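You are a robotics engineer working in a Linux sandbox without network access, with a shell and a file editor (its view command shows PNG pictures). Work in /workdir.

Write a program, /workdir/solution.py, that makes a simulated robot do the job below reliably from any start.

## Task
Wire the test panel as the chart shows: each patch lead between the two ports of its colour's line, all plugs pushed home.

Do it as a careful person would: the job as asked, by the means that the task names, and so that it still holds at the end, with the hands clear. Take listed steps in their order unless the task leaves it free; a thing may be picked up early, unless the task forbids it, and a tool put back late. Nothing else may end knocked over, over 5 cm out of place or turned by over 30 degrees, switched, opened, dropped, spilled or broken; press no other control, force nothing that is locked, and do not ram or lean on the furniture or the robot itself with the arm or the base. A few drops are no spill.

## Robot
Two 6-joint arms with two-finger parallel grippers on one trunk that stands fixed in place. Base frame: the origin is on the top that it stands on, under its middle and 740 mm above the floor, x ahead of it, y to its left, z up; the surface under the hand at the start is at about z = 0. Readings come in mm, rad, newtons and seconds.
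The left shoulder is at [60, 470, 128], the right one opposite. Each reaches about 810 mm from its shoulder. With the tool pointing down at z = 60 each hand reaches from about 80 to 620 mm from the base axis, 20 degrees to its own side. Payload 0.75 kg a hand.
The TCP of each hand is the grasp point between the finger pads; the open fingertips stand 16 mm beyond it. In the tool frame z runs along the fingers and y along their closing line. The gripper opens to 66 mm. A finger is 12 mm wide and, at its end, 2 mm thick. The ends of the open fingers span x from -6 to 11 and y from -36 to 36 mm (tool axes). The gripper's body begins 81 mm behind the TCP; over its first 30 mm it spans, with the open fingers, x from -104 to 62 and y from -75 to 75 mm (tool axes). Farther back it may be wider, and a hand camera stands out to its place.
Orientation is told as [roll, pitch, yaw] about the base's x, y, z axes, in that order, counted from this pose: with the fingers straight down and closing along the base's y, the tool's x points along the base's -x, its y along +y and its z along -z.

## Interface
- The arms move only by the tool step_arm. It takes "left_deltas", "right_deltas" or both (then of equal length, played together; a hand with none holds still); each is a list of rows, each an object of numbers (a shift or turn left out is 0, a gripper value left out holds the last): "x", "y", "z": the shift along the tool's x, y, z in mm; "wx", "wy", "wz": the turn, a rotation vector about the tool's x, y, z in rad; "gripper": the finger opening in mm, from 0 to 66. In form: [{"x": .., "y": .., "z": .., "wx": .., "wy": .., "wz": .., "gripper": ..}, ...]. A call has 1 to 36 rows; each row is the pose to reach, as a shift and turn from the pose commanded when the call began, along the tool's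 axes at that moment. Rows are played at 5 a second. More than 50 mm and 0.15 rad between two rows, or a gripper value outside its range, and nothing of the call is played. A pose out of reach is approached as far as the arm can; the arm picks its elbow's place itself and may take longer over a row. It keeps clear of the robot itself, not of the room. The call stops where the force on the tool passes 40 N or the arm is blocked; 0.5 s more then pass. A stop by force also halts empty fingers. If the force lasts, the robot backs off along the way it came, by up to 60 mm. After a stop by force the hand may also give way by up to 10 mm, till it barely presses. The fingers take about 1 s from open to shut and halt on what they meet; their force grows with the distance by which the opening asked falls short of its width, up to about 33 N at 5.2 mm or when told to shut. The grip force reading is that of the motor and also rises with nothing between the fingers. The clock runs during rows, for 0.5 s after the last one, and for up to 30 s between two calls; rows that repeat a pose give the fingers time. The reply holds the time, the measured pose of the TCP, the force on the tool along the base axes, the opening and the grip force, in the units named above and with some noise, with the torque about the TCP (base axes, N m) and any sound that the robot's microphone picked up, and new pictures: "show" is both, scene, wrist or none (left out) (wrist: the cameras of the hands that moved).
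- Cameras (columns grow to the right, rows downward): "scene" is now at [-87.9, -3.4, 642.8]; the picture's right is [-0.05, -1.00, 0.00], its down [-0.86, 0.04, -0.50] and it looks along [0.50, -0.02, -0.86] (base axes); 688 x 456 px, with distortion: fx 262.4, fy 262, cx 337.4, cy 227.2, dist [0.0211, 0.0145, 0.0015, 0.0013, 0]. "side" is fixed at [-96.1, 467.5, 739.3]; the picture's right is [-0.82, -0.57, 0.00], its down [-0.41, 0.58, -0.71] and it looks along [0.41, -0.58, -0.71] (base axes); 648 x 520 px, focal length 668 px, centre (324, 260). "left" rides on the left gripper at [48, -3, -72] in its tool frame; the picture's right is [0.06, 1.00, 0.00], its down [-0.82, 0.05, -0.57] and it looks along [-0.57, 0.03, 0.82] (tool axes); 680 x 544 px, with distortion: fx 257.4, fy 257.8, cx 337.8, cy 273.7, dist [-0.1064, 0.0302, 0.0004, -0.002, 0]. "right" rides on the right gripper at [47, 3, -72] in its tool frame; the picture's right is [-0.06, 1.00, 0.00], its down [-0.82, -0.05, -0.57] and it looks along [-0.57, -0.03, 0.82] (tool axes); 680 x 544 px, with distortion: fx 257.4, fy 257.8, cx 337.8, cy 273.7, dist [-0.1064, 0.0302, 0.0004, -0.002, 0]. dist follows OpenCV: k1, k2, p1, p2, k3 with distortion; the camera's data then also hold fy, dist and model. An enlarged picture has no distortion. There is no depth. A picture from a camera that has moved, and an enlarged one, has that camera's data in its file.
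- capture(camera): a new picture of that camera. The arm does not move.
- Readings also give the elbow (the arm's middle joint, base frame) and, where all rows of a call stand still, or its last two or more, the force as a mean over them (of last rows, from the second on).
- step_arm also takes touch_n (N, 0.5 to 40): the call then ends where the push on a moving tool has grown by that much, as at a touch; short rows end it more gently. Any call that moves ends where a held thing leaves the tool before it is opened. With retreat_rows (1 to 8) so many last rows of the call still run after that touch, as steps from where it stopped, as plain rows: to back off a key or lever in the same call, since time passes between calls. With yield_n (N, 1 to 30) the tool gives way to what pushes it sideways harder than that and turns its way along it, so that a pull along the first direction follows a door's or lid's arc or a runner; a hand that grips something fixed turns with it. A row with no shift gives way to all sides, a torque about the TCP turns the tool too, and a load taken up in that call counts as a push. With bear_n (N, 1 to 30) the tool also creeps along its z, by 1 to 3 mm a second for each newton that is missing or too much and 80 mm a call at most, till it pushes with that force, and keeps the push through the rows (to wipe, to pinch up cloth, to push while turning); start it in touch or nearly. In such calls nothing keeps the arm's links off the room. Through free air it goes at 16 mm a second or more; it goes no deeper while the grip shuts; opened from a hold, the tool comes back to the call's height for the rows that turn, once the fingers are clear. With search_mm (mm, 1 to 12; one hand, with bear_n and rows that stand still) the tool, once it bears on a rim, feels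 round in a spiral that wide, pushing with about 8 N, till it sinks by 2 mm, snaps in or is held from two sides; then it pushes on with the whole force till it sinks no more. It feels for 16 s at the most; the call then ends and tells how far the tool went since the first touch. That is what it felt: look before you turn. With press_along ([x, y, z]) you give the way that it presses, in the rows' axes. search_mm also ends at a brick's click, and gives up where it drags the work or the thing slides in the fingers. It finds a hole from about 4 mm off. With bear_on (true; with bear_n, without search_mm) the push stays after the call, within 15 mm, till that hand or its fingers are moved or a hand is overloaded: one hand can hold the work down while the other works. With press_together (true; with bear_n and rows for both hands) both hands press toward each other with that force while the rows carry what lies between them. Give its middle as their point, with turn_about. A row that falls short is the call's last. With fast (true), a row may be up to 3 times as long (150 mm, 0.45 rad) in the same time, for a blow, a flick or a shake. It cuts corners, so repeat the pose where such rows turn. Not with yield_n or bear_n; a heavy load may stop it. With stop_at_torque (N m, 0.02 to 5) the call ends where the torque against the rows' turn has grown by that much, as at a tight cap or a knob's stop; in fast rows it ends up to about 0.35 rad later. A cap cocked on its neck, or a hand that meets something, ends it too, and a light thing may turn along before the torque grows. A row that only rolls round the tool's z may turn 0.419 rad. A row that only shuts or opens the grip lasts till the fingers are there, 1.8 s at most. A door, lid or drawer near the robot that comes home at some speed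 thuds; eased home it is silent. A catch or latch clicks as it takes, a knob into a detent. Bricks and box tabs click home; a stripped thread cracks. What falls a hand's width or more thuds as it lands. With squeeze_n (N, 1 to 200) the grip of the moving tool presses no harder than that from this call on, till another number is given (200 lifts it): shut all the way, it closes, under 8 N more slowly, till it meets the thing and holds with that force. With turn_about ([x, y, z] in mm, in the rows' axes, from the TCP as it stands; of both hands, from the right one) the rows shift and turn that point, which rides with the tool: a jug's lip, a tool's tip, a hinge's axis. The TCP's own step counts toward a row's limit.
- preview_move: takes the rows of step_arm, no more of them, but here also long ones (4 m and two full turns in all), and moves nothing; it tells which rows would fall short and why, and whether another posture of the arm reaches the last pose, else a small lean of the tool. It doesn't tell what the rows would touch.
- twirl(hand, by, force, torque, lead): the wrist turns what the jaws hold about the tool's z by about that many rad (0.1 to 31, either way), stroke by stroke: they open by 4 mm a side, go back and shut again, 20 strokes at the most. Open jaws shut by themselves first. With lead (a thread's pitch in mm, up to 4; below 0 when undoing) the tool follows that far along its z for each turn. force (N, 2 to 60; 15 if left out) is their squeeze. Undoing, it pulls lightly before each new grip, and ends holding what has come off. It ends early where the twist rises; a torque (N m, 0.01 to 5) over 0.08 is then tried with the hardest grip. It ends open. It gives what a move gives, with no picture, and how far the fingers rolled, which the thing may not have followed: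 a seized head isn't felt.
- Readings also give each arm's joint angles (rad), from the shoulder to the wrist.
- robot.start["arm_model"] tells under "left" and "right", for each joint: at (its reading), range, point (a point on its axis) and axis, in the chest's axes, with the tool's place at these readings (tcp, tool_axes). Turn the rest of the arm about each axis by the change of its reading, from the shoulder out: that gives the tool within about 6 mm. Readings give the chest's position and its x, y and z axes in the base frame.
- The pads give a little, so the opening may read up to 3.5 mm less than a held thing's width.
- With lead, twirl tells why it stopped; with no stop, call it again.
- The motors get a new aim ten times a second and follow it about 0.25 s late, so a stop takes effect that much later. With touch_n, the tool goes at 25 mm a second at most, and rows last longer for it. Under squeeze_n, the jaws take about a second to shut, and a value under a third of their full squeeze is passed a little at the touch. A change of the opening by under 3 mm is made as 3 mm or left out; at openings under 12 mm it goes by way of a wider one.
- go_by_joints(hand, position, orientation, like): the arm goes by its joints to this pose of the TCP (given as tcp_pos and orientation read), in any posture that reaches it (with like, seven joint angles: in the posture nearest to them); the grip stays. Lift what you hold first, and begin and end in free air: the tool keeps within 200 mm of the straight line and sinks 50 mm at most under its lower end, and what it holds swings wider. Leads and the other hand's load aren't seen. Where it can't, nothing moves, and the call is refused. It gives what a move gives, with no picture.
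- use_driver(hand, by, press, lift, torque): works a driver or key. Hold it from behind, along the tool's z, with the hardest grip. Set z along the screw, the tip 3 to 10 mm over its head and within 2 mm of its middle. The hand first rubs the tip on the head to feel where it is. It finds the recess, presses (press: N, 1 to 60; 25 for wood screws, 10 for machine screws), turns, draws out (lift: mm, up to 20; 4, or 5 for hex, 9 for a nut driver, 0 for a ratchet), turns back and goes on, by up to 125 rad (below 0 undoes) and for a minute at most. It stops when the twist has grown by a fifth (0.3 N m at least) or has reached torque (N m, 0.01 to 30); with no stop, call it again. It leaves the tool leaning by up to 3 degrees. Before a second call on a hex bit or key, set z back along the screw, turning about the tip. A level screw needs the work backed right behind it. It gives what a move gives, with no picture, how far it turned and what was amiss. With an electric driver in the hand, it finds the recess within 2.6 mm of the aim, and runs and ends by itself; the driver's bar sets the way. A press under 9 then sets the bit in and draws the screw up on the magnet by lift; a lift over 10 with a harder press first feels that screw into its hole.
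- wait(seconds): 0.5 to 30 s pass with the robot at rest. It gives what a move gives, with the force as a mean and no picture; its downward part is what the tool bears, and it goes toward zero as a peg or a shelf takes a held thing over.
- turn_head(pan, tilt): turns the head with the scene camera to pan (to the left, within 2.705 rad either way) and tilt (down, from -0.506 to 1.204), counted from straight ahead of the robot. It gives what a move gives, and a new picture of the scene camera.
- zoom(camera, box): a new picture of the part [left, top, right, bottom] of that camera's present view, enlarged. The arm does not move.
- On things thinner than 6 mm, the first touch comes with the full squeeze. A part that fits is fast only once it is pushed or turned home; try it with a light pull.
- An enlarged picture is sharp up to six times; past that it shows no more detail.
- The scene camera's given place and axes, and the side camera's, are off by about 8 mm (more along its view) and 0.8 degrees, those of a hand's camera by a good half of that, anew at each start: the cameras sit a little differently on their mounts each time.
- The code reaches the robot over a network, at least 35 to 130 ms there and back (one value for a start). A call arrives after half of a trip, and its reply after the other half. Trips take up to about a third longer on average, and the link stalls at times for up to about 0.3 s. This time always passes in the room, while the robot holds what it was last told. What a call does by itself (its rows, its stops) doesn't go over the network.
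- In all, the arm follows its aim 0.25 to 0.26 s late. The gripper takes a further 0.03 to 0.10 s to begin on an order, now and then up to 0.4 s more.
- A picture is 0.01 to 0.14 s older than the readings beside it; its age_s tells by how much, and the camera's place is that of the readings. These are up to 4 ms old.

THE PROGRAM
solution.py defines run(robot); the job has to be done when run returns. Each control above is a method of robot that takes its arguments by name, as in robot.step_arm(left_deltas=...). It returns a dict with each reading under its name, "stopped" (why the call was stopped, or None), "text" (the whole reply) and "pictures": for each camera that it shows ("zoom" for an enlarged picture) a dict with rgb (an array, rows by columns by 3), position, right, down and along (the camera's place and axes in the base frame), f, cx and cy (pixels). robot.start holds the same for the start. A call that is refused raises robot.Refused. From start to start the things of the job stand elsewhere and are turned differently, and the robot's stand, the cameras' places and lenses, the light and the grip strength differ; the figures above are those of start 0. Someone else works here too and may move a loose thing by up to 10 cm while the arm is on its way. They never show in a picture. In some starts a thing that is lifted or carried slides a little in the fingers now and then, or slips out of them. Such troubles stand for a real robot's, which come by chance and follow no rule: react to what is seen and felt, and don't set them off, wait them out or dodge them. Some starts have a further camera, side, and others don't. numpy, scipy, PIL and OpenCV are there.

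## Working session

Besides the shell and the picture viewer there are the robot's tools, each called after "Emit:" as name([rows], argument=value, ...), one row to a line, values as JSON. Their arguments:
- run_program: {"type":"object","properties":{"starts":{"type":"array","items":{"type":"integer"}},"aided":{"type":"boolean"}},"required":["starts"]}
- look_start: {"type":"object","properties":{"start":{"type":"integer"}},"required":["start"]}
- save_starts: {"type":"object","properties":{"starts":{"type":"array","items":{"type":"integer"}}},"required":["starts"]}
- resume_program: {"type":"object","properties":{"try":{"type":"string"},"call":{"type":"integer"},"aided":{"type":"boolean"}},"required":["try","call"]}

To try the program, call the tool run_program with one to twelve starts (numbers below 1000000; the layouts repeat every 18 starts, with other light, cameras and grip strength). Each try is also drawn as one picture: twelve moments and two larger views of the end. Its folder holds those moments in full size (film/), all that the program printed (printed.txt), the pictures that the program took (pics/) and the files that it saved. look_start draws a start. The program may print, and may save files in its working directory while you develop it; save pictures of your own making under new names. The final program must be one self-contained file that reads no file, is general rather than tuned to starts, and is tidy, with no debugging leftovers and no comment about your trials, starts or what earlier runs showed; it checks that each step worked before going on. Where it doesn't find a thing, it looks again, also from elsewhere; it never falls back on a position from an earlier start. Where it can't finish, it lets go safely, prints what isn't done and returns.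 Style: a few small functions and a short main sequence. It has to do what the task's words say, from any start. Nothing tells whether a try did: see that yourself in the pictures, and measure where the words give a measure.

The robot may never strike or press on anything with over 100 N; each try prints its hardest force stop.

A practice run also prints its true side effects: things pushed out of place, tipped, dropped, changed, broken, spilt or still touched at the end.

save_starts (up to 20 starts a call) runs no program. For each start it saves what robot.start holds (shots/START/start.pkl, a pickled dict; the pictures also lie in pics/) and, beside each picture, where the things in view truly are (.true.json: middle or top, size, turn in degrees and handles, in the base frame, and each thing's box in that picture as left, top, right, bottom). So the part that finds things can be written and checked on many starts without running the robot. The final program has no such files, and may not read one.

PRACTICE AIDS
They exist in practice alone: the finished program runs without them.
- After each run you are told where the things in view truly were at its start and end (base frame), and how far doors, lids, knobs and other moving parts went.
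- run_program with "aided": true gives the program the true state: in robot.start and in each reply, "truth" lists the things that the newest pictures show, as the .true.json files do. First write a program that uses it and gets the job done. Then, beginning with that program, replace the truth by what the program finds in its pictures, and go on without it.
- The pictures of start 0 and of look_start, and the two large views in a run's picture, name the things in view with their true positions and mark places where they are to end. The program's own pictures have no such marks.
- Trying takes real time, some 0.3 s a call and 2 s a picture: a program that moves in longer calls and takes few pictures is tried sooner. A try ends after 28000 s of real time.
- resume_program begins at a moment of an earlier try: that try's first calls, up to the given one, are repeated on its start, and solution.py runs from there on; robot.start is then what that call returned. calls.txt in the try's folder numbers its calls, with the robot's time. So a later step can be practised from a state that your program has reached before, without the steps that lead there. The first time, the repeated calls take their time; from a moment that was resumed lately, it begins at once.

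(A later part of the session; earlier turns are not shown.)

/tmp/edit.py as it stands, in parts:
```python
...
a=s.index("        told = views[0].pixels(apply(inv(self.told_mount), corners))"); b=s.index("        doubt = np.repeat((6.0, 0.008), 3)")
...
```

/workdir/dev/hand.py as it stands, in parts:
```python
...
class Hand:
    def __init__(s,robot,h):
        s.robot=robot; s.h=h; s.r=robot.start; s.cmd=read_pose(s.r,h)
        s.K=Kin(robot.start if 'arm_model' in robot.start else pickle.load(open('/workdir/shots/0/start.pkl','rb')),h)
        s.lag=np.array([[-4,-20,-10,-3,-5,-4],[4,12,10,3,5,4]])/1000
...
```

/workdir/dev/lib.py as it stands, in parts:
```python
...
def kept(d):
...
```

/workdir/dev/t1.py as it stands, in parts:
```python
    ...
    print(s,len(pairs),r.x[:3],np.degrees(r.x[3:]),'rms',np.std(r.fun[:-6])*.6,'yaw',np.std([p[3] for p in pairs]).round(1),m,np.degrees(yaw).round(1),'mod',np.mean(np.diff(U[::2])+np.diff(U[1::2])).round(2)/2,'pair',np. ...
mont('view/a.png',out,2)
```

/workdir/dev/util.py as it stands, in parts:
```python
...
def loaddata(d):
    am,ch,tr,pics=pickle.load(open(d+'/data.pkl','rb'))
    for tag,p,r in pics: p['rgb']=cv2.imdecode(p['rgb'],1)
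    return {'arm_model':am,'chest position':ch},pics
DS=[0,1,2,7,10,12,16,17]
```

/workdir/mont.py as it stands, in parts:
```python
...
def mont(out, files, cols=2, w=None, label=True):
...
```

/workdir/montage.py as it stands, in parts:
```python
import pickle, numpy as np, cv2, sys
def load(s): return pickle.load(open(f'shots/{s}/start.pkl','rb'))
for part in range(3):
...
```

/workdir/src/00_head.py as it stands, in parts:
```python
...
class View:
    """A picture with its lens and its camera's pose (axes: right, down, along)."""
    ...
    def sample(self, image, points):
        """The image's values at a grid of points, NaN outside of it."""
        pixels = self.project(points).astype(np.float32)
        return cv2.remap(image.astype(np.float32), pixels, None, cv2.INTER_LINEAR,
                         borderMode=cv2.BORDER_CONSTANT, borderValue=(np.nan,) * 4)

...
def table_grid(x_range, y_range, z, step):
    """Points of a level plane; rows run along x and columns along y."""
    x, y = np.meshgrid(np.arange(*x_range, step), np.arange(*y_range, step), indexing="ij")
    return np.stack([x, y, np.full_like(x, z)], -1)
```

```bash
cd /workdir; cat src/40_survey.py src/50_skills.py dev/log.py dev/e10.py dev/lib.py dev/build.sh
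```

```text
# ---------------------------------------------------------------- the head camera

class Head:
    """The head camera, turned to the work once and then placed by the panel."""

    def __init__(self, robot, pan, tilt):
        self.robot = robot
        self.whole = View(robot.turn_head(pan=pan, tilt=tilt)["pictures"]["scene"])

    def look(self, points):
        """An enlarged picture that holds the points."""
        view = View(self.robot.zoom(camera="scene", box=self.whole.box(points))["pictures"]["zoom"])
        view.pose = self.whole.pose
        return view


def corners(*ranges):
    return np.array(list(itertools.product(*ranges)), float)


def find_panel(robot):
    """The head camera's view of the work and the panel in it."""
    for pan, tilt in ((0.0, 0.95), (0.0, 0.85), (0.2, 0.95), (-0.2, 0.95)):
        head = Head(robot, pan, tilt)
        row = find_port_row(head.look(corners((340, 540), (-380, 420), (0, 60))))
        if row is None:
            continue
        panel = Panel(*row)
        views = [head.look(panel.point(*corners((u - 125, u + 125), (-55, 55)).T)) for u in (-185, 0, 185)]
        try:
            panel.photograph(views)
        except Trouble:
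            continue
        head.whole.pose = views[0].pose
        return head, panel
    raise Trouble("the panel was not found")


def panel_mask(view, panel):
    """The pixels of a view that show the panel or the things on it."""
    mask = np.zeros(view.rgb.shape[:2], np.uint8)
    for half, top, front in ((FACE_HALF_LENGTH + 1, PANEL_HEIGHT, 3.0), (FACE_HALF_LENGTH - 12, KNOB_HEIGHT, -15.0)):
        outline = view.project(panel.point(*corners((-half, half), (-PORT_Z, top - PORT_Z), (-PANEL_DEPTH, front)).T))
        cv2.fillConvexPoly(mask, cv2.convexHull(np.int32(outline)), 1)
    return mask > 0


class Survey:
    """What lies on the mat: a plan of each colour (1 mm a pixel) and the loose plugs."""

    def __init__(self, head, panel):
        self.grid = table_grid((50.0, panel.middle[0] + 90), (-440.0, 440.0), RADIUS, 1.0)
        self.origin = self.grid[0, 0]
        self.views = [head.look(corners((70, panel.middle[0] + 60), span, (0,))) for span in ((-420, 40), (-40, 420))]
        self.maps = []
        for view in self.views:
            seen = ~panel_mask(view, panel)
            self.maps.append({name: image * seen for name, image in colour_maps(view.rgb, mat_tint(view.rgb)).items()})
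        self.plans = {}
        for name in (*COLOURS, "mat"):
            right, left = (view.sample(maps[name], self.grid) for view, maps in zip(self.views, self.maps))
            self.plans[name] = np.nan_to_num(np.where(self.grid[..., 1] < 0, right, left))
        self.plugs = {colour: self.find(colour) for colour in COLOURS}

    def cells(self, points):
        cells = np.rint(np.asarray(points)[..., :2] - self.origin[:2]).astype(int)
        return tuple(np.moveaxis(np.clip(cells, 0, np.array(self.grid.shape[:2]) - 1), -1, 0))

    def find(self, colour):
        """The plugs of a colour that have a cord, the surest first."""
        mask = np.uint8(self.plans[colour] > 0.5)
        thin = mask > cv2.dilate(cv2.morphologyEx(mask, cv2.MORPH_OPEN, np.ones((7, 7))), np.ones((7, 7)))
        parts = cv2.connectedComponents(cv2.dilate(mask, np.ones((7, 7))))[1]
        plugs = []
        for rough in find_plugs(self.plans[colour], self.origin, colour)[:8]:
            which = int(rough.centre[1] >= 0)
            plug = fit_plug(self.views[which], self.maps[which][colour], rough)
            cord = np.sum(thin & (parts == parts[self.cells(plug.centre)]))
            plug.score = (plug.score + rough.score) / 2 - 0.4 * ramp(cord, 300, 50)
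            plugs.append(plug)
        return sorted((plug for plug in plugs if plug.score > 0.6), key=lambda plug: -plug.score)


# ---------------------------------------------------------------- handling a plug

TILT = np.radians(20)
OPENING, TRAVEL_HEIGHT = 25.0, 150.0


def parked(hand):
    return pose(tool_axes(0.0, 0.0), (300.0, hand.sign * 340.0, 250.0))


def travel(hand, goal, height=TRAVEL_HEIGHT, **options):
    """Up, across at the height or above, and down."""
    ends = [shifted(end, max(height - end[2, 3], 0.0) * UP) for end in (hand.pose, goal)]
    hand.move(*ends, goal, **options)


def calibrate(hand):
    """Learn the arm's errors from views of the panel's face, and the camera's place from the fingertips."""
    views, lost = [], True
    for aside, out, height, yaw, tilt, roll in ((130, 80, 170, 0, 40, 0), (200, 90, 120, -30, 30, 0), (0, 80, 110, 0, 30, -20),
                                                (120, 130, 110, 30, 20, 0), (200, 100, 120, 0, 15, 0)):
        turn = tool_axes(hand.panel.yaw + hand.sign * np.radians(yaw), np.radians(tilt), hand.sign * np.radians(roll))
        hand.move(pose(turn, (hand.panel.middle[0] - out, hand.sign * aside, height)), step=35.0, grip=66.0)
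        lost = not hand.locate(hand.look(), lost) and lost
        views.append(hand.look([198, 130, 478, 320]))
    if lost:
        raise Trouble(f"the {hand.side} hand's camera does not find the panel")
    hand.find_fingertips(views)
    hand.move(parked(hand), step=40.0)


def grasp_pose(plug, tilt):
    """The tool's pose that holds a lying plug by its middle, the fingertips down on the mat."""
    turn = tool_axes(plug.yaw, tilt)
    depth = FINGER_TIP - (RADIUS - FINGER_HALF_WIDTH * np.sin(tilt)) / np.cos(tilt)
    return pose(turn, plug.centre - depth * turn[:, 2])


def sight(hand, plug):
    """The plug as the hand's camera finds it now, at its expected place or else nearby."""
    view = hand.look()
    hand.locate(view)
    view.pose = hand.camera(hand.errors)
    likeness = colour_maps(view.rgb, mat_tint(view.rgb))[plug.colour]
    found = fit_plug(view, likeness, plug)
    if found.score < 0.75 or np.linalg.norm(found.centre - plug.centre) > 8:
        raise Trouble(f"the {plug.colour} plug is no longer where it was seen")
    return found


def pick(hand, plug, tilt):
    """Take a lying plug between the fingertips."""
    travel(hand, shifted(grasp_pose(plug, tilt), 60 * UP), grip=OPENING, step=35.0)
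    plug = sight(hand, plug)
    hand.move(shifted(grasp_pose(plug, tilt), 26 * UP), step=12.0)
    plug = sight(hand, plug)
    grasp = grasp_pose(plug, tilt)
    hand.move(shifted(grasp, 16 * UP), step=6.0)
    hand.move(shifted(grasp, 7 * UP), step=6.0)
    hand.move(shifted(grasp, -1.0 * UP), step=4.0, free=False)
    return plug


import pickle, time
np.set_printoptions(precision=1,suppress=True,linewidth=200)
_LOG=open('log.txt','w'); KEPT=[]
def log(*a): print(*a,file=_LOG,flush=True)
def keep(tag,view,**extra):
    d=dict(view.__dict__); d['rgb']=cv2.imencode('.png',view.rgb)[1]; KEPT.append((tag,d,extra))
def dump(): pickle.dump(KEPT,open('kept.pkl','wb'))
def tw(a,b): return twist_to(a,b)*[1,1,1,57.3,57.3,57.3]
def tplugs(r,c): return [(t['centre'],t['yaw'],t['tilt']) for t in r.get('truth',[]) if t['name']==c+' panel plug']
CHART={'black':(0,4),'red':(1,2),'yellow':(3,6),'white':(5,8),'green':(7,11),'blue':(9,10)}
def naive(hand,plug,port):
    P=hand.panel; plug=pick(hand,plug,TILT); log(plug.colour,'port',port,'at grasp',tw(hand.pose,grasp_pose(plug,TILT)))
    box=[278,175,398,295]
    def snap(tag):
        keep(tag,hand.look(box),colour=plug.colour,mount=hand.mount,held=held,port=port,width=hand.width,side=hand.side)
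        keep(tag+'_n',hand.look())
    held=inv(hand.pose)@pose(rot(plug.yaw*UP),plug.centre); held[1,3]=0
    hand.set_grip(0); hand.set_grip(0); log(' width',hand.width,held[:3,3]); snap('shut')
    def at(out): return pose(rot(P.yaw*UP),P.port(port,out+PIN_TIP))@inv(held)
    hand.move(shifted(hand.pose,45*UP),step=12); snap('lifted')
    hand.move(shifted(at(45),12*UP),step=15); snap('far')
    for out in (22,12,8,5,2):
        hand.move(at(out),step=6); v=hand.look(); g=v.pose; ok=hand.locate(v); e=P.local(apply(hand.pose@held,[PIN_TIP,0,0]))-[PORT_U[port],0,0]
        log('  out',out,ok,tw(v.pose,g),'tip',e)
        if out in (12,2): snap('near%d'%out)
    ax=hand.pose[:3,:3].T@P.inward
    hand.play_rows(np.zeros((3,6)),bear_n=22,search_mm=3,press_along=[float(a) for a in ax]); hand.lead=np.zeros(6)
    t=hand.reading['text']; log('  ',hand.reading['stopped'],[l for l in t.split('\n') if 'heard' in l or 'first touch' in l])
    v=hand.look(); g=v.pose; W,n=P.register(v,np.diag(np.repeat((3,.02),3)**2)); log('  after',n,tw(v.pose,g),'tip',P.local(apply(v.pose@inv(hand.mount)@held,[PIN_TIP,0,0]))-[PORT_U[port],0,0]); snap('pushed')
    hand.set_grip(OPENING); snap('open')
    hand.move(shifted(hand.pose,-12*P.inward+40*UP),step=10); snap('left')
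    travel(hand,parked(hand),step=40)
def run(robot):
  try:
    P0=Panel(np.array([400.,0,42.5]),0.); hands=[Hand(robot,s,P0) for s in ('left','right')]
    for h in hands: h.move(parked(h),step=40)
    head,P=find_panel(robot)
    for h in hands: h.panel=P; calibrate(h); log(h.side,h.errors[:3],np.degrees(h.errors[6:12]),tw(h.mount,h.told_mount))
    KEPT.append(('panel',dict(middle=P.middle,yaw=P.yaw,face=P.face),{}))
    L,R=hands
    for colour,hand,port,side in (('blue',R,9,1),('blue',R,10,1),('black',R,8,1),('yellow',L,3,1),('white',L,5,1),('red',R,7,1),('green',L,6,1)):
        S=Survey(head,P); log({c:[(p.centre[:2].round().tolist(),round(np.degrees(p.yaw)),round(p.score,2)) for p in S.plugs[c]] for c in (colour,)})
        for v in S.views: keep('survey',v)
        try: naive(hand,max(S.plugs[colour][:2],key=lambda p:side*p.centre[1]),port)
        except (Trouble,ValueError) as e:
            log('TROUBLE',e); hand.set_grip(OPENING); travel(hand,parked(hand),step=40)
  finally: dump()
import glob,sys
import time
sys.path.insert(0,'/workdir'); sys.path.insert(0,'/workdir/dev')
for _f in sorted(glob.glob('/workdir/src/*.py')): exec(compile(open(_f).read(),_f,'exec'))
from util import *; from mont import mont
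np.set_printoptions(precision=2,suppress=True,linewidth=200)
def kept(d):
    out=[]
    for tag,dd,ex in pickle.load(open(d+'/kept.pkl','rb')):
        if 'rgb' in dd:
            v=View.__new__(View); v.__dict__.update(dd); v.rgb=cv2.imdecode(dd['rgb'],1)
        elif tag=='panel': v=Panel(dd['middle'],dd['yaw']); v.face=dd['face']
        else: v=dd
        out.append((tag,v,ex))
    return out
def bgr(v,g=1.0): return np.uint8(255*(v.rgb[:,:,::-1]/255.)**g).copy()
class FakeHead:
    def __init__(s,views): s.v=list(views)
    def look(s,p): return s.v.pop(0)
PAL={'red':(0,0,255),'yellow':(0,220,255),'green':(0,200,0),'blue':(255,80,0),'white':(255,255,255),'black':(200,0,200),'mat':(50,50,50)}
def draw_survey(S):
    im=np.uint8(np.clip(sum(S.plans[c][...,None]*PAL[c] for c in PAL),0,255))
    r,l=(np.nan_to_num(v.sample(v.rgb,S.grid)) for v in S.views[:2]); ph=np.uint8(255*(np.where(S.grid[...,1:2]<0,r,l)[:,:,::-1]/255)**.8)
    im,ph=im[::-1,::-1].copy(),ph[::-1,::-1].copy(); H,W=im.shape[:2]
    for c in COLOURS:
        for p in S.plugs[c]:
            a,b=[(int(W-1-(q[1]-S.origin[1])),int(H-1-(q[0]-S.origin[0]))) for q in p.at(np.array([0,32.]))]
            cv2.line(ph,a,b,(255,0,255),1); cv2.putText(ph,f'{p.score:.2f}',(a[0]-14,a[1]+22),0,.4,PAL[c])
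    return np.hstack([ph,im])
#!/bin/bash
# build.sh [dev files...] : production source followed by development overrides
cd /workdir; cat src/*.py "$@" > solution.py; python3 -m py_compile solution.py
```

```bash
cd /workdir; ls runs/013_start10 runs/013_start12 runs/013_start12/film; cat runs/013_start12/log.txt; cat runs/013_start12/printed.txt | head -60; ls shots/0 shots/0/pics
```

```text
runs/013_start10:
calls.txt
film
film.png
kept.pkl
log.txt
pics
printed.txt
solution.py

runs/013_start12:
calls.txt
film
film.png
kept.pkl
log.txt
pics
printed.txt
solution.py

runs/013_start12/film:
00_0s.png
01_18s.png
02_38s.png
03_53s.png
04_71s.png
05_89s.png
06_110s.png
07_136s.png
08_167s.png
09_186s.png
10_221s.png
11_245s.png
left [-17.5 -14.5   0.2] [ 0.4  0.2  0.1 -4.  -1.9  2.2] [ 2.  -0.5 -3.   0.3  0.  -0.6]
right [-6.  -4.2  0.6] [ 0.4  0.6  0.2 -2.9  0.3 -3.6] [  0.7   2.2 -10.8  -0.1  -0.    0.2]
{'blue': [([307.0, -245.0], -17, np.float64(0.98)), ([306.0, -291.0], -15, np.float64(0.98))]}
blue port 9 at grasp [-0.1 -0.7  1.2  0.  -0.2 -0.2]
 width 11.4 [ 0.5  0.  12.2]
  out 22 True [ 0.3 -0.   0.4 -0.  -0.1  0. ] tip [-0.1  0.2 22.6]
  out 12 True [ 0.2 -0.   0.4 -0.  -0.  -0. ] tip [-0.  -0.7 12.5]
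  out 8 True [-0.1  0.2  0.2 -0.  -0.  -0.1] tip [ 0.6 -0.1  8.3]
  out 5 True [ 0.1 -0.1  0.3 -0.   0.  -0. ] tip [0.7 0.1 3.6]
  out 2 True [ 0.1  0.2 -0.1 -0.1  0.   0. ] tip [-0.3  0.5  2.5]
   stopped in row 3 (right hand): it sank and bears again, or is held from two sides; the commanded pose is now the measured one ['the right tool went since the first touch: [6.6, 0.0, -2.0]']
  after 306 [-0.1  0.1  0.2 -0.  -0.  -0. ] tip [-0.6 -2.8 -9.9]
{'blue': [([308.0, -292.0], -30, np.float64(0.99))]}
blue port 10 at grasp [ 0.4  0.1  1.3 -0.1 -0.3  1. ]
 width 11.8 [ 0.8  0.  12.2]
  out 22 True [ 0.5 -0.2  0.  -0.1  0.  -0. ] tip [-0.1  0.1 22.7]
  out 12 True [-0.3 -0.2  0.2  0.   0.   0. ] tip [ 1.6 -0.4 12.4]
  out 8 True [-0.1  0.2  0.1 -0.  -0.   0. ] tip [ 0.5 -0.3  7.8]
  out 5 True [ 0.2  0.2  0.  -0.1 -0.  -0.1] tip [-0.1  0.2  5.1]
  out 2 True [ 0.1 -0.2 -0.1  0.   0.   0.1] tip [-0.2  0.3  1.7]
   stopped in row 3 (right hand): it sank and bears again, or is held from two sides; the commanded pose is now the measured one ['the right tool went since the first touch: [5.1, 0.2, -1.2]']
  after 239 [-0.1  0.3 -0.  -0.1  0.  -0.1] tip [ -0.2  -2.3 -10. ]
{'black': []}
TROUBLE max() iterable argument is empty
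{'yellow': [([338.0, 242.0], -15, np.float64(0.98)), ([326.0, 196.0], -15, np.float64(0.98))]}
yellow port 3 at grasp [ 0.3 -0.   1.4 -0.1 -0.2 -0.2]
 width 11.4 [ 0.8  0.  12.3]
  out 22 True [-0.1  0.  -0.1  0.  -0.  -0.1] tip [-0.2 -0.9 20.1]
  out 12 True [ 0.1 -0.1 -0.   0.1  0.  -0. ] tip [-0.9  1.4 13. ]
  out 8 True [ 0.1  0.2  0.   0.  -0.  -0.1] tip [ 0.9 -0.1  8.4]
  out 5 True [ 0.1  0.1 -0.  -0.   0.  -0.1] tip [ 0.7 -0.5  4.9]
  out 2 True [ 0.2 -0.1  0.1 -0.  -0.  -0. ] tip [1.2 0.4 2.2]
   stopped in row 3 (left hand): it sank and bears again, or is held from two sides; the commanded pose is now the measured one ['the left tool went since the first touch: [5.8, 0.0, -1.2]']
  after 439 [-0.4 -0.2 -0.1  0.1  0.  -0. ] tip [  0.3  -2.3 -10. ]
{'white': [([335.0, 144.0], -3, np.float64(0.98)), ([330.0, 96.0], -7, np.float64(0.62))]}
white port 5 at grasp [ 0.2 -0.6  1.4 -0.2 -0.2  0.1]
 width 11.8 [ 0.7  0.  12.3]
  out 22 True [-0.2 -0.3 -0.1  0.1  0.   0.1] tip [ 0.4 -0.3 20.6]
  out 12 True [-0.2 -0.  -0.1  0.1  0.   0. ] tip [ 0.9  0.3 12.5]
  out 8 True [-0.2  0.1 -0.   0.   0.  -0. ] tip [ 0.3 -1.1  8.7]
  out 5 True [-0.  -0.2 -0.1 -0.  -0.   0.1] tip [ 0.  -0.2  5.2]
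  out 2 True [-0.  -0.  -0.1 -0.   0.   0. ] tip [-0.7 -0.8  2.6]
   stopped in row 3 (left hand): it sank and bears again, or is held from two sides; the commanded pose is now the measured one ['the left tool went since the first touch: [9.2, 0.2, -0.3]']
  after 435 [-0.3 -0.1  0.3  0.  -0.  -0. ] tip [  0.6  -2.3 -10.3]
{'red': [([322.0, -94.0], 4, np.float64(0.97)), ([319.0, -46.0], 4, np.float64(0.97))]}
red port 7 at grasp [-0.5 -0.2  1.5 -0.1 -0.1  0.1]
 width 11.4 [ 0.1  0.  12.6]
  out 22 True [-0.4 -0.3  0.2  0.  -0.1  0.1] tip [ 1.5 -2.9 22.2]
  out 12 True [-0.   0.1  0.  -0.1 -0.1 -0. ] tip [-0.7  0.7 12.6]
  out 8 True [-0.   0.1  0.   0.  -0.1 -0.1] tip [0.6 0.5 8.2]
  out 5 True [-0.  0.  0. -0. -0.  0.] tip [ 1.6 -0.8  4.8]
  out 2 True [-0.1  0.2 -0.  -0.  -0.1  0. ] tip [-1.  -0.   2.2]
   stopped in row 3 (right hand): it sank and bears again, or is held from two sides; the commanded pose is now the measured one ['the right tool went since the first touch: [7.3, 0.0, -1.3]']
  after 363 [-0.   0.2 -0.2  0.1 -0.1 -0. ] tip [-0.5 -2.7 -9.8]
{'green': []}
TROUBLE max() iterable argument is empty
shots/0:
pics
start.pkl

shots/0/pics:
000_left.json
000_left.png
000_left.true.json
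000_right.json
000_right.png
000_right.true.json
000_scene.json
000_scene.png
000_scene.true.json
000_side.json
000_side.png
000_side.true.json
```

View /workdir/start0/pics/000_scene.png

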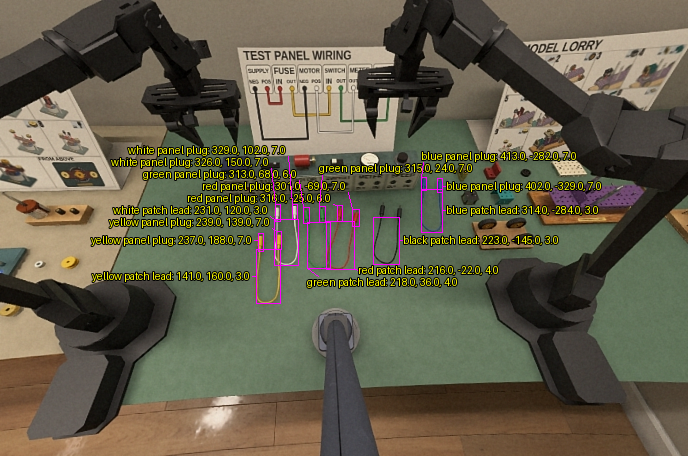

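View /workdir/start0/pics/000_side.png

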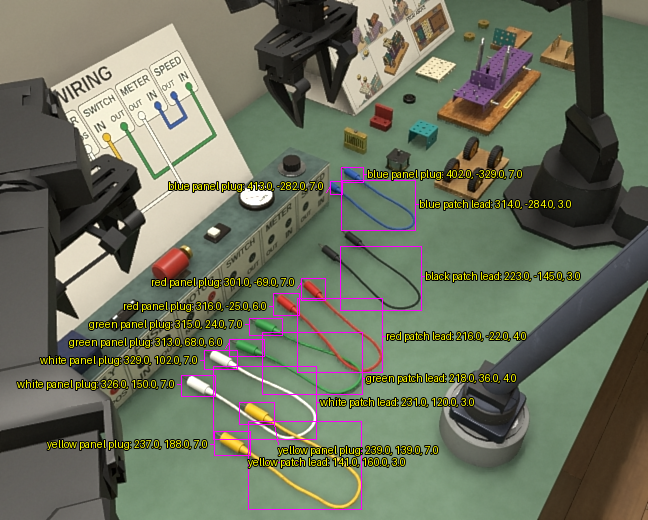

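View /workdir/runs/013_start12/film.png

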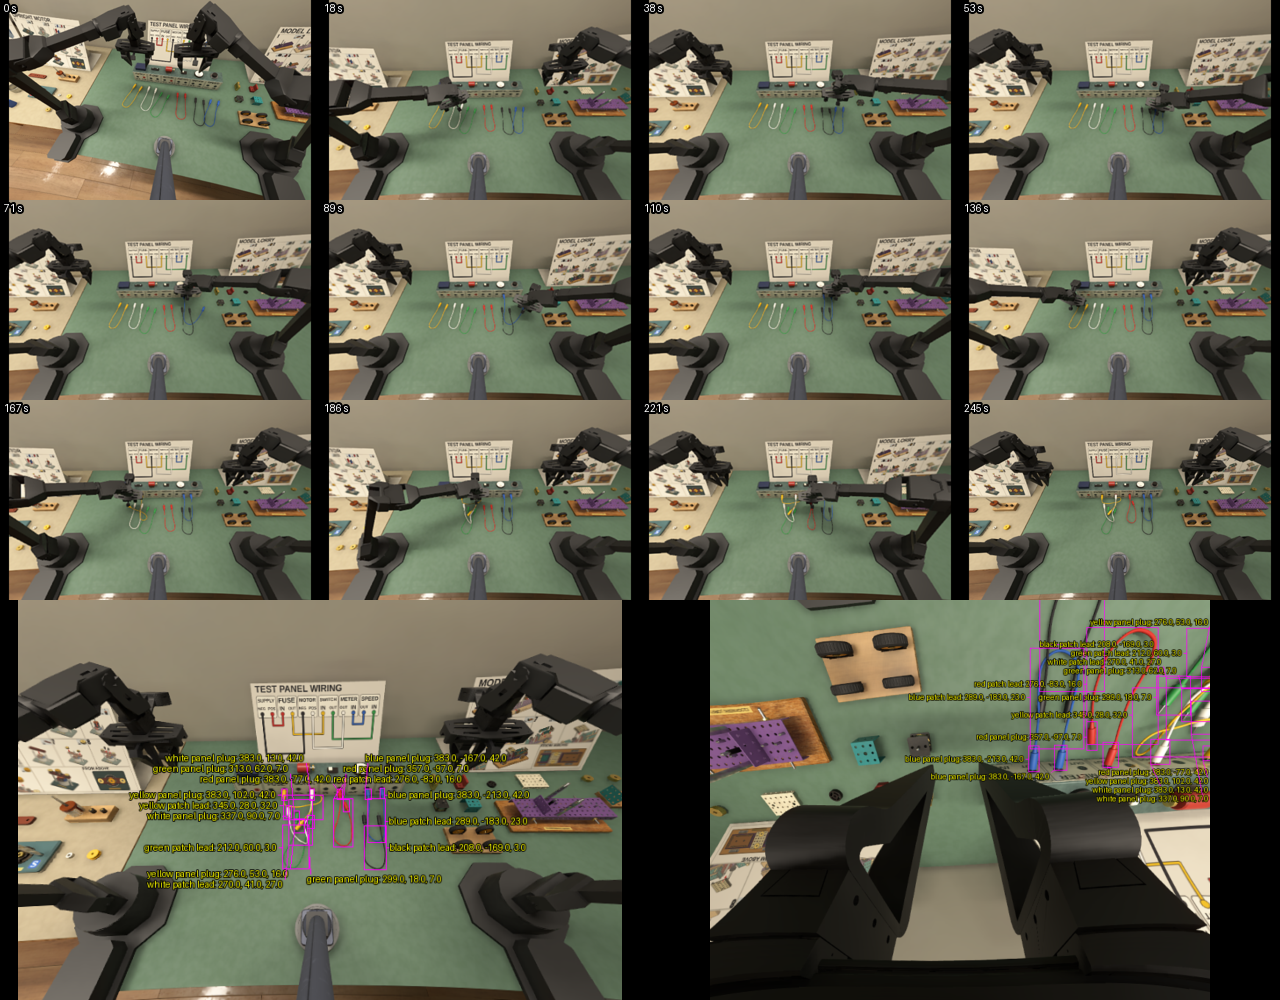

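```bash
cd /workdir; python3 - <<'E'
import json
for s in range(18):
    t=json.load(open(f'shots/{s}/pics/000_scene.true.json'))
    t=t if isinstance(t,list) else t.get('things',t)
    if s==0:
        for x in t: print({k:v for k,v in x.items() if k!='box'})
E
```

```text
{'name': 'red patch lead', 'centre': [216.0, -22.0, 4.0], 'corners': [[156.0, -23.0, 2.0], [278.0, -62.0, 6.0], [293.0, -21.0, 6.0], [165.0, 10.0, 3.0]], 'top_z': 6.0}
{'name': 'red panel plug', 'centre': [316.0, -25.0, 6.0], 'size': [13.0, 13.0, 52.0], 'yaw': -101.0, 'tilt': 90, 'foot_top_z': [-1.0, 14.0]}
{'name': 'red panel plug', 'centre': [301.0, -69.0, 7.0], 'size': [13.0, 13.0, 52.0], 'yaw': -106.0, 'tilt': 90, 'foot_top_z': [0.0, 13.0]}
{'name': 'yellow patch lead', 'centre': [141.0, 160.0, 3.0], 'corners': [[84.0, 177.0, 2.0], [87.0, 139.0, 2.0], [215.0, 139.0, 7.0], [213.0, 187.0, 6.0]], 'top_z': 7.0}
{'name': 'yellow panel plug', 'centre': [237.0, 188.0, 7.0], 'size': [13.0, 13.0, 52.0], 'yaw': -88.0, 'tilt': 90, 'foot_top_z': [0.0, 13.0]}
{'name': 'yellow panel plug', 'centre': [239.0, 139.0, 7.0], 'size': [13.0, 13.0, 52.0], 'yaw': -89.0, 'tilt': 89, 'foot_top_z': [0.0, 14.0]}
{'name': 'green patch lead', 'centre': [218.0, 36.0, 4.0], 'corners': [[166.0, 50.0, 5.0], [166.0, 13.0, 7.0], [291.0, 22.0, 6.0], [289.0, 64.0, 6.0]], 'top_z': 7.0}
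{'name': 'green panel plug', 'centre': [313.0, 68.0, 6.0], 'size': [13.0, 13.0, 52.0], 'yaw': -83.0, 'tilt': 90, 'foot_top_z': [-1.0, 14.0]}
{'name': 'green panel plug', 'centre': [315.0, 24.0, 7.0], 'size': [13.0, 13.0, 52.0], 'yaw': -86.0, 'tilt': 90, 'foot_top_z': [0.0, 13.0]}
{'name': 'blue patch lead', 'centre': [314.0, -284.0, 3.0], 'corners': [[255.0, -290.0, 2.0], [379.0, -323.0, 6.0], [390.0, -277.0, 6.0], [265.0, -255.0, 2.0]], 'top_z': 6.0}
{'name': 'blue panel plug', 'centre': [413.0, -282.0, 7.0], 'size': [13.0, 13.0, 52.0], 'yaw': -103.0, 'tilt': 90, 'foot_top_z': [0.0, 13.0]}
{'name': 'blue panel plug', 'centre': [402.0, -329.0, 7.0], 'size': [13.0, 13.0, 52.0], 'yaw': -103.0, 'tilt': 90, 'foot_top_z': [0.0, 13.0]}
{'name': 'white patch lead', 'centre': [231.0, 120.0, 3.0], 'corners': [[182.0, 139.0, 2.0], [179.0, 98.0, 2.0], [305.0, 100.0, 6.0], [302.0, 148.0, 6.0]], 'top_z': 6.0}
{'name': 'white panel plug', 'centre': [326.0, 150.0, 7.0], 'size': [13.0, 13.0, 52.0], 'yaw': -87.0, 'tilt': 90, 'foot_top_z': [0.0, 13.0]}
{'name': 'white panel plug', 'centre': [329.0, 102.0, 7.0], 'size': [13.0, 13.0, 52.0], 'yaw': -86.0, 'tilt': 90, 'foot_top_z': [0.0, 13.0]}
{'name': 'black patch lead', 'centre': [223.0, -145.0, 3.0], 'corners': [[165.0, -145.0, 2.0], [287.0, -186.0, 6.0], [299.0, -140.0, 6.0], [182.0, -111.0, 2.0]], 'top_z': 6.0}
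```

```bash
cd /workdir; cat > dev/layouts.py <<'E'
import json,sys
sys.path.insert(0,'dev'); from lib import *
def truth(s):
    out={}
    for cam in ('scene','side','left','right'):
        try: t=json.load(open(f'shots/{s}/pics/000_{cam}.true.json'))
        except Exception: continue
        t=t if isinstance(t,list) else t.get('things',t)
        for x in t: out[(x['name'],tuple(x.get('centre',x.get('top',[0,0,0]))))]=x
    return list(out.values())
if __name__=='__main__':
  names=set()
  for s in range(18):
    T=truth(s); line=''
    for c in ('yellow','white','green','red','black','blue'):
        P=sorted([x for x in T if x['name']==c+' panel plug'],key=lambda x:-x['centre'][1])
        line+=c[:3]+' '+' '.join(f"({p['centre'][0]:.0f},{p['centre'][1]:.0f},{p['yaw']+90:.0f})" for p in P)+' '
    print(s,line); names|={x['name'] for x in T}
  print(names)
E
python3 dev/layouts.py
```

```text
0 yel (237,188,2) (239,139,1) whi (326,150,3) (329,102,4) gre (313,68,7) (315,24,4) red (316,-25,-11) (301,-69,-16) bla  blu (413,-282,-13) (402,-329,-13) 
1 yel (314,227,-4) (310,179,-4) whi (369,141,-3) (367,93,-3) gre (359,56,8) (366,8,8) red (397,-24,-1) (396,-72,-1) bla  blu (309,-205,10) (317,-252,10) 
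2 yel (311,181,6) (316,133,6) whi (384,216,9) (391,169,9) gre (391,99,-4) (388,51,-4) red (358,19,-1) (357,-29,-1) bla  blu (290,-165,16) (303,-211,16) 
3 yel (329,331,0) (329,283,0) whi (299,193,-20) (283,148,-20) gre (308,105,9) (316,57,8) red (322,12,-23) (303,-32,-23) bla  blu (310,-158,-9) (303,-205,-9) 
4 yel (298,281,-2) (297,233,-2) whi (302,176,-14) (291,130,-14) gre (323,58,-18) (308,13,-18) red (306,-35,-17) (292,-81,-17) bla  blu (332,-240,17) (346,-286,17) 
5 yel (399,328,-15) (386,282,-15) whi (291,141,-17) (277,95,-17) gre (378,123,11) (387,76,11) red (362,25,11) (371,-22,11) bla  blu (364,-186,23) (382,-230,23) 
6 yel (370,345,-29) (347,303,-29) whi (381,261,3) (384,213,3) gre (361,166,-12) (351,119,-12) red (377,73,-8) (370,26,-8) bla  blu (378,-138,3) (380,-186,3) 
7 yel (310,251,8) (317,204,8) whi (294,148,3) (296,101,4) gre (316,56,28) (341,15,31) red (336,-40,-21) (313,-83,-19) bla  blu (268,-215,10) (276,-262,10) 
8 yel (349,242,-19) (333,196,-19) whi (332,154,-6) (326,106,-6) gre (342,72,-4) (339,24,-4) red (297,-18,-7) (291,-66,-7) bla  blu (276,-246,12) (286,-293,12) 
9 yel (297,259,29) (319,217,29) whi (275,149,4) (279,101,4) gre (343,62,4) (347,15,4) red (286,-29,12) (296,-76,12) bla  blu (331,-238,14) (342,-285,14) 
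10 yel (327,248,-34) (300,208,-34) whi (374,170,6) (379,123,6) gre (373,67,18) (387,21,18) red (380,-46,5) (384,-93,5) bla  blu (335,-206,4) (338,-254,4) 
11 yel (338,243,-15) (326,197,-15) whi (357,159,-3) (355,111,-3) gre (341,67,9) (348,20,9) red (355,-31,26) (374,-76,26) bla  blu (329,-239,-18) (315,-284,-18) 
12 yel (348,248,-16) (335,202,-16) whi (343,151,-7) (337,104,-7) gre (313,65,-16) (299,19,-16) red (324,-38,3) (326,-86,3) bla  blu (308,-237,-18) (306,-283,-16) 
13 yel (390,295,-25) (370,252,-25) whi (351,155,-1) (351,107,-1) gre (388,60,3) (390,12,3) red (388,-35,-2) (387,-83,-2) bla  blu (350,-237,11) (359,-284,11) 
14 yel (344,328,15) (337,272,8) whi (375,219,-18) (361,173,-17) gre (390,111,0) (390,63,0) red (338,34,-1) (337,-14,-1) bla  blu (352,-179,22) (370,-224,22) 
15 yel (309,252,5) (313,204,5) whi (320,156,-5) (316,108,-5) gre (283,63,11) (292,16,11) red (304,-18,1) (305,-66,1) bla  blu (331,-220,-7) (325,-268,-7) 
16 yel (295,295,-13) (284,249,-13) whi (301,190,-19) (286,144,-19) gre (339,100,5) (344,52,5) red (299,8,-3) (297,-40,-3) bla  blu (330,-215,-14) (319,-262,-14) 
17 yel (264,251,-3) (261,203,-3) whi (319,162,17) (332,116,17) gre (343,52,-3) (341,4,-3) red (310,-42,-9) (303,-89,-9) bla  blu (440,-288,32) (465,-328,32) 
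{'green patch lead', 'white patch lead', 'yellow panel plug', 'yellow patch lead', 'black patch lead', 'green panel plug', 'red patch lead', 'blue patch lead', 'white panel plug', 'red panel plug', 'blue panel plug'}
```

```bash
cd /workdir; cat dev/util.py | head -40; python3 - <<'E'
import sys; sys.path.insert(0,'dev'); from lib import *
ims=[]
for s in range(18):
    st=pickle.load(open(f'shots/{s}/start.pkl','rb'))
    v=View(st['pictures']['scene'])
    g=table_grid((-50,750),(-800,900),0,2.5)
    im=np.nan_to_num(v.sample(v.rgb,g))[::-1,::-1,::-1].astype(np.uint8).copy()
    for y in (-400,0,300,400,500,600): 
        c=int((900-y)/2.5); cv2.line(im,(c,0),(c,8),(255,0,255),1); cv2.line(im,(c,310),(c,320),(255,0,255),1)
    for y in (400,500):
        for x in (300,400,500): cv2.circle(im,(int((900-y)/2.5),int((750-x)/2.5)),2,(255,0,255),-1)
    cv2.putText(im,str(s),(5,310),0,.7,(0,255,255),2); ims.append(im)
mont('view/a.png',ims[:9:1],3,600); mont('view/b.png',ims[9:],3,600)
st=pickle.load(open(f'shots/0/start.pkl','rb')); print(st['arm_model']['left']['range'])
E
```

```text
import json, numpy as np, cv2
def loadpic(f):
    d=json.load(open(f.replace('.png','.json'))); d['rgb']=cv2.imread(f)[:,:,::-1].copy()
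    for k in ('position','right','down','along'): d[k]=np.array(d[k])
    return d
import pickle
def loaddata(d):
    am,ch,tr,pics=pickle.load(open(d+'/data.pkl','rb'))
    for tag,p,r in pics: p['rgb']=cv2.imdecode(p['rgb'],1)
    return {'arm_model':am,'chest position':ch},pics
DS=[0,1,2,7,10,12,16,17]
[[-3.05433, 3.05433], [-1.81514, 1.22173], [0.0, 0.0], [0.03491, 3.10669], [-3.05433, 3.05433], [-1.8326, 2.19911], [-3.05433, 3.05433]]
```

View /workdir/view/a.png

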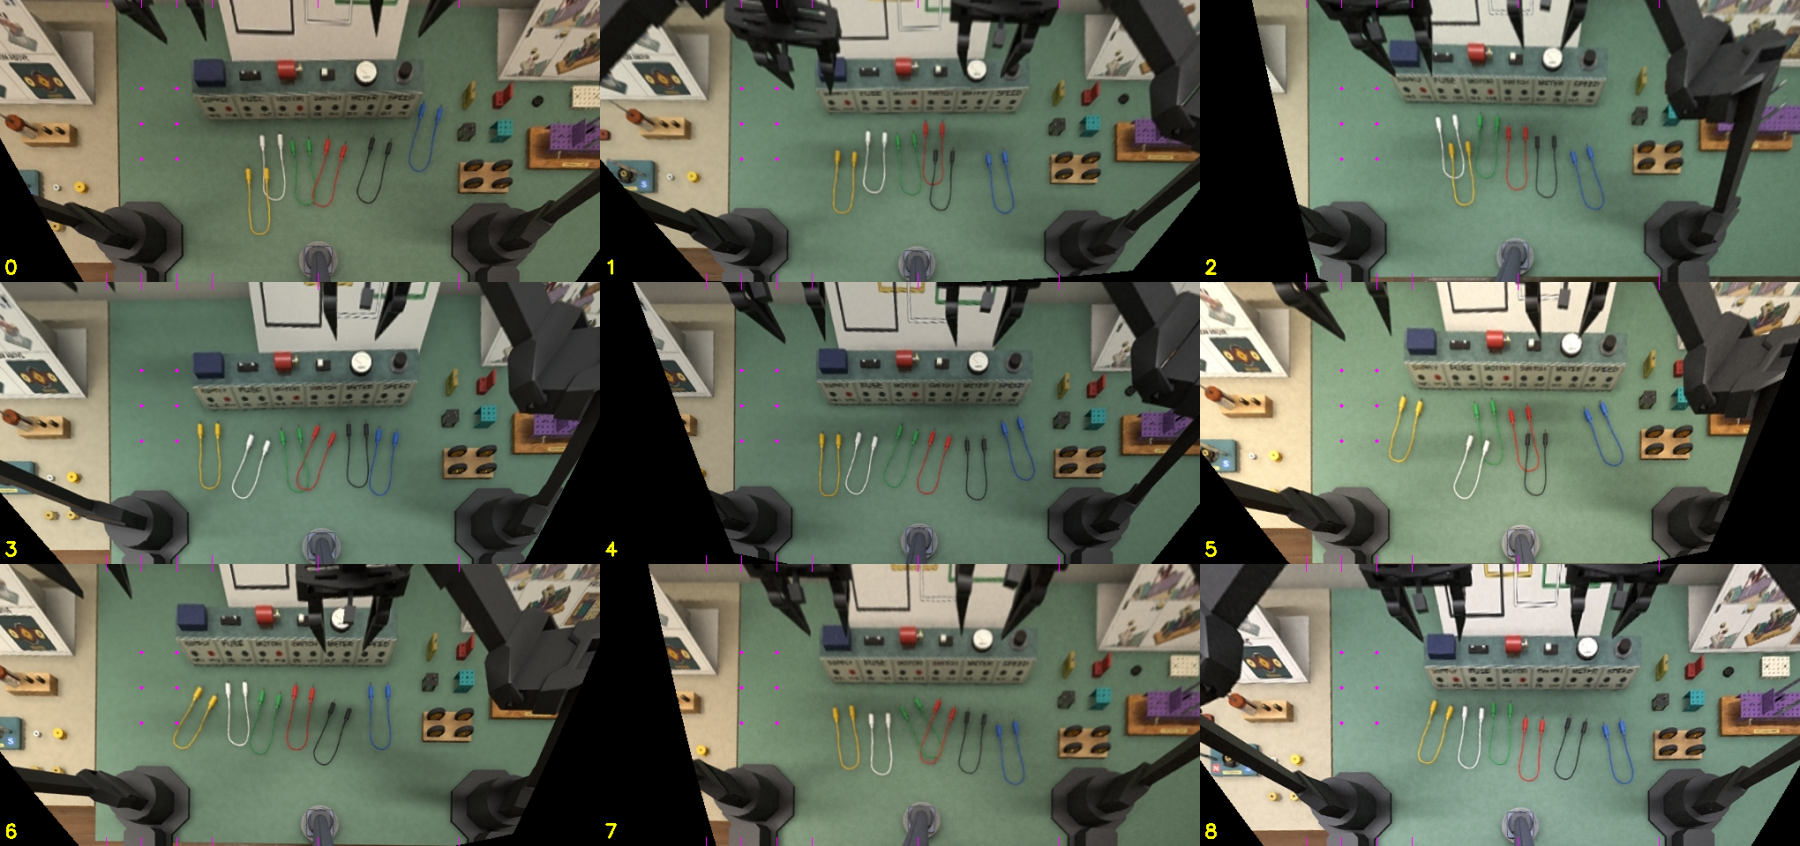

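View /workdir/view/b.png

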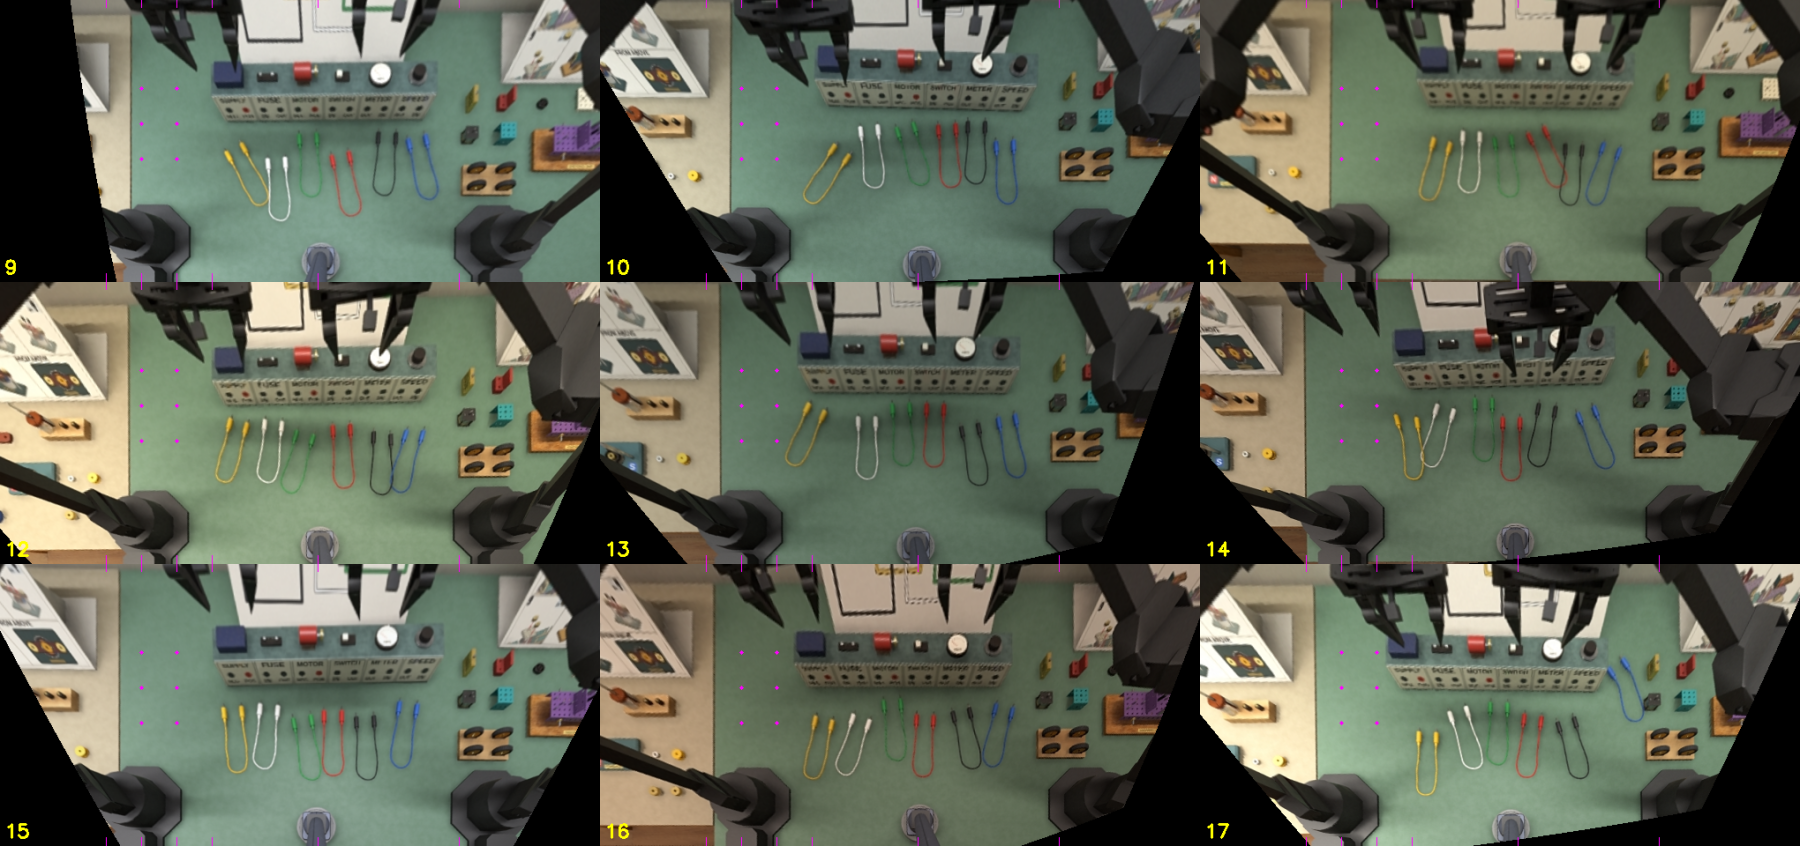

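```bash
cd /workdir; python3 - <<'E'
import sys; sys.path.insert(0,'dev'); from lib import *
K=kept('runs/013_start12')
ims=[]
for tag,v,ex in K:
    if tag in('lifted','far','near12','pushed') and ex['port'] in (9,5,3):
        im=bgr(v,.8); cv2.putText(im,tag,(5,25),0,.8,(0,255,255),2); ims.append(im)
print(ims[0].shape)
mont('view/a.png',ims,4,400)
E
```

```text
(545, 680, 3)
```

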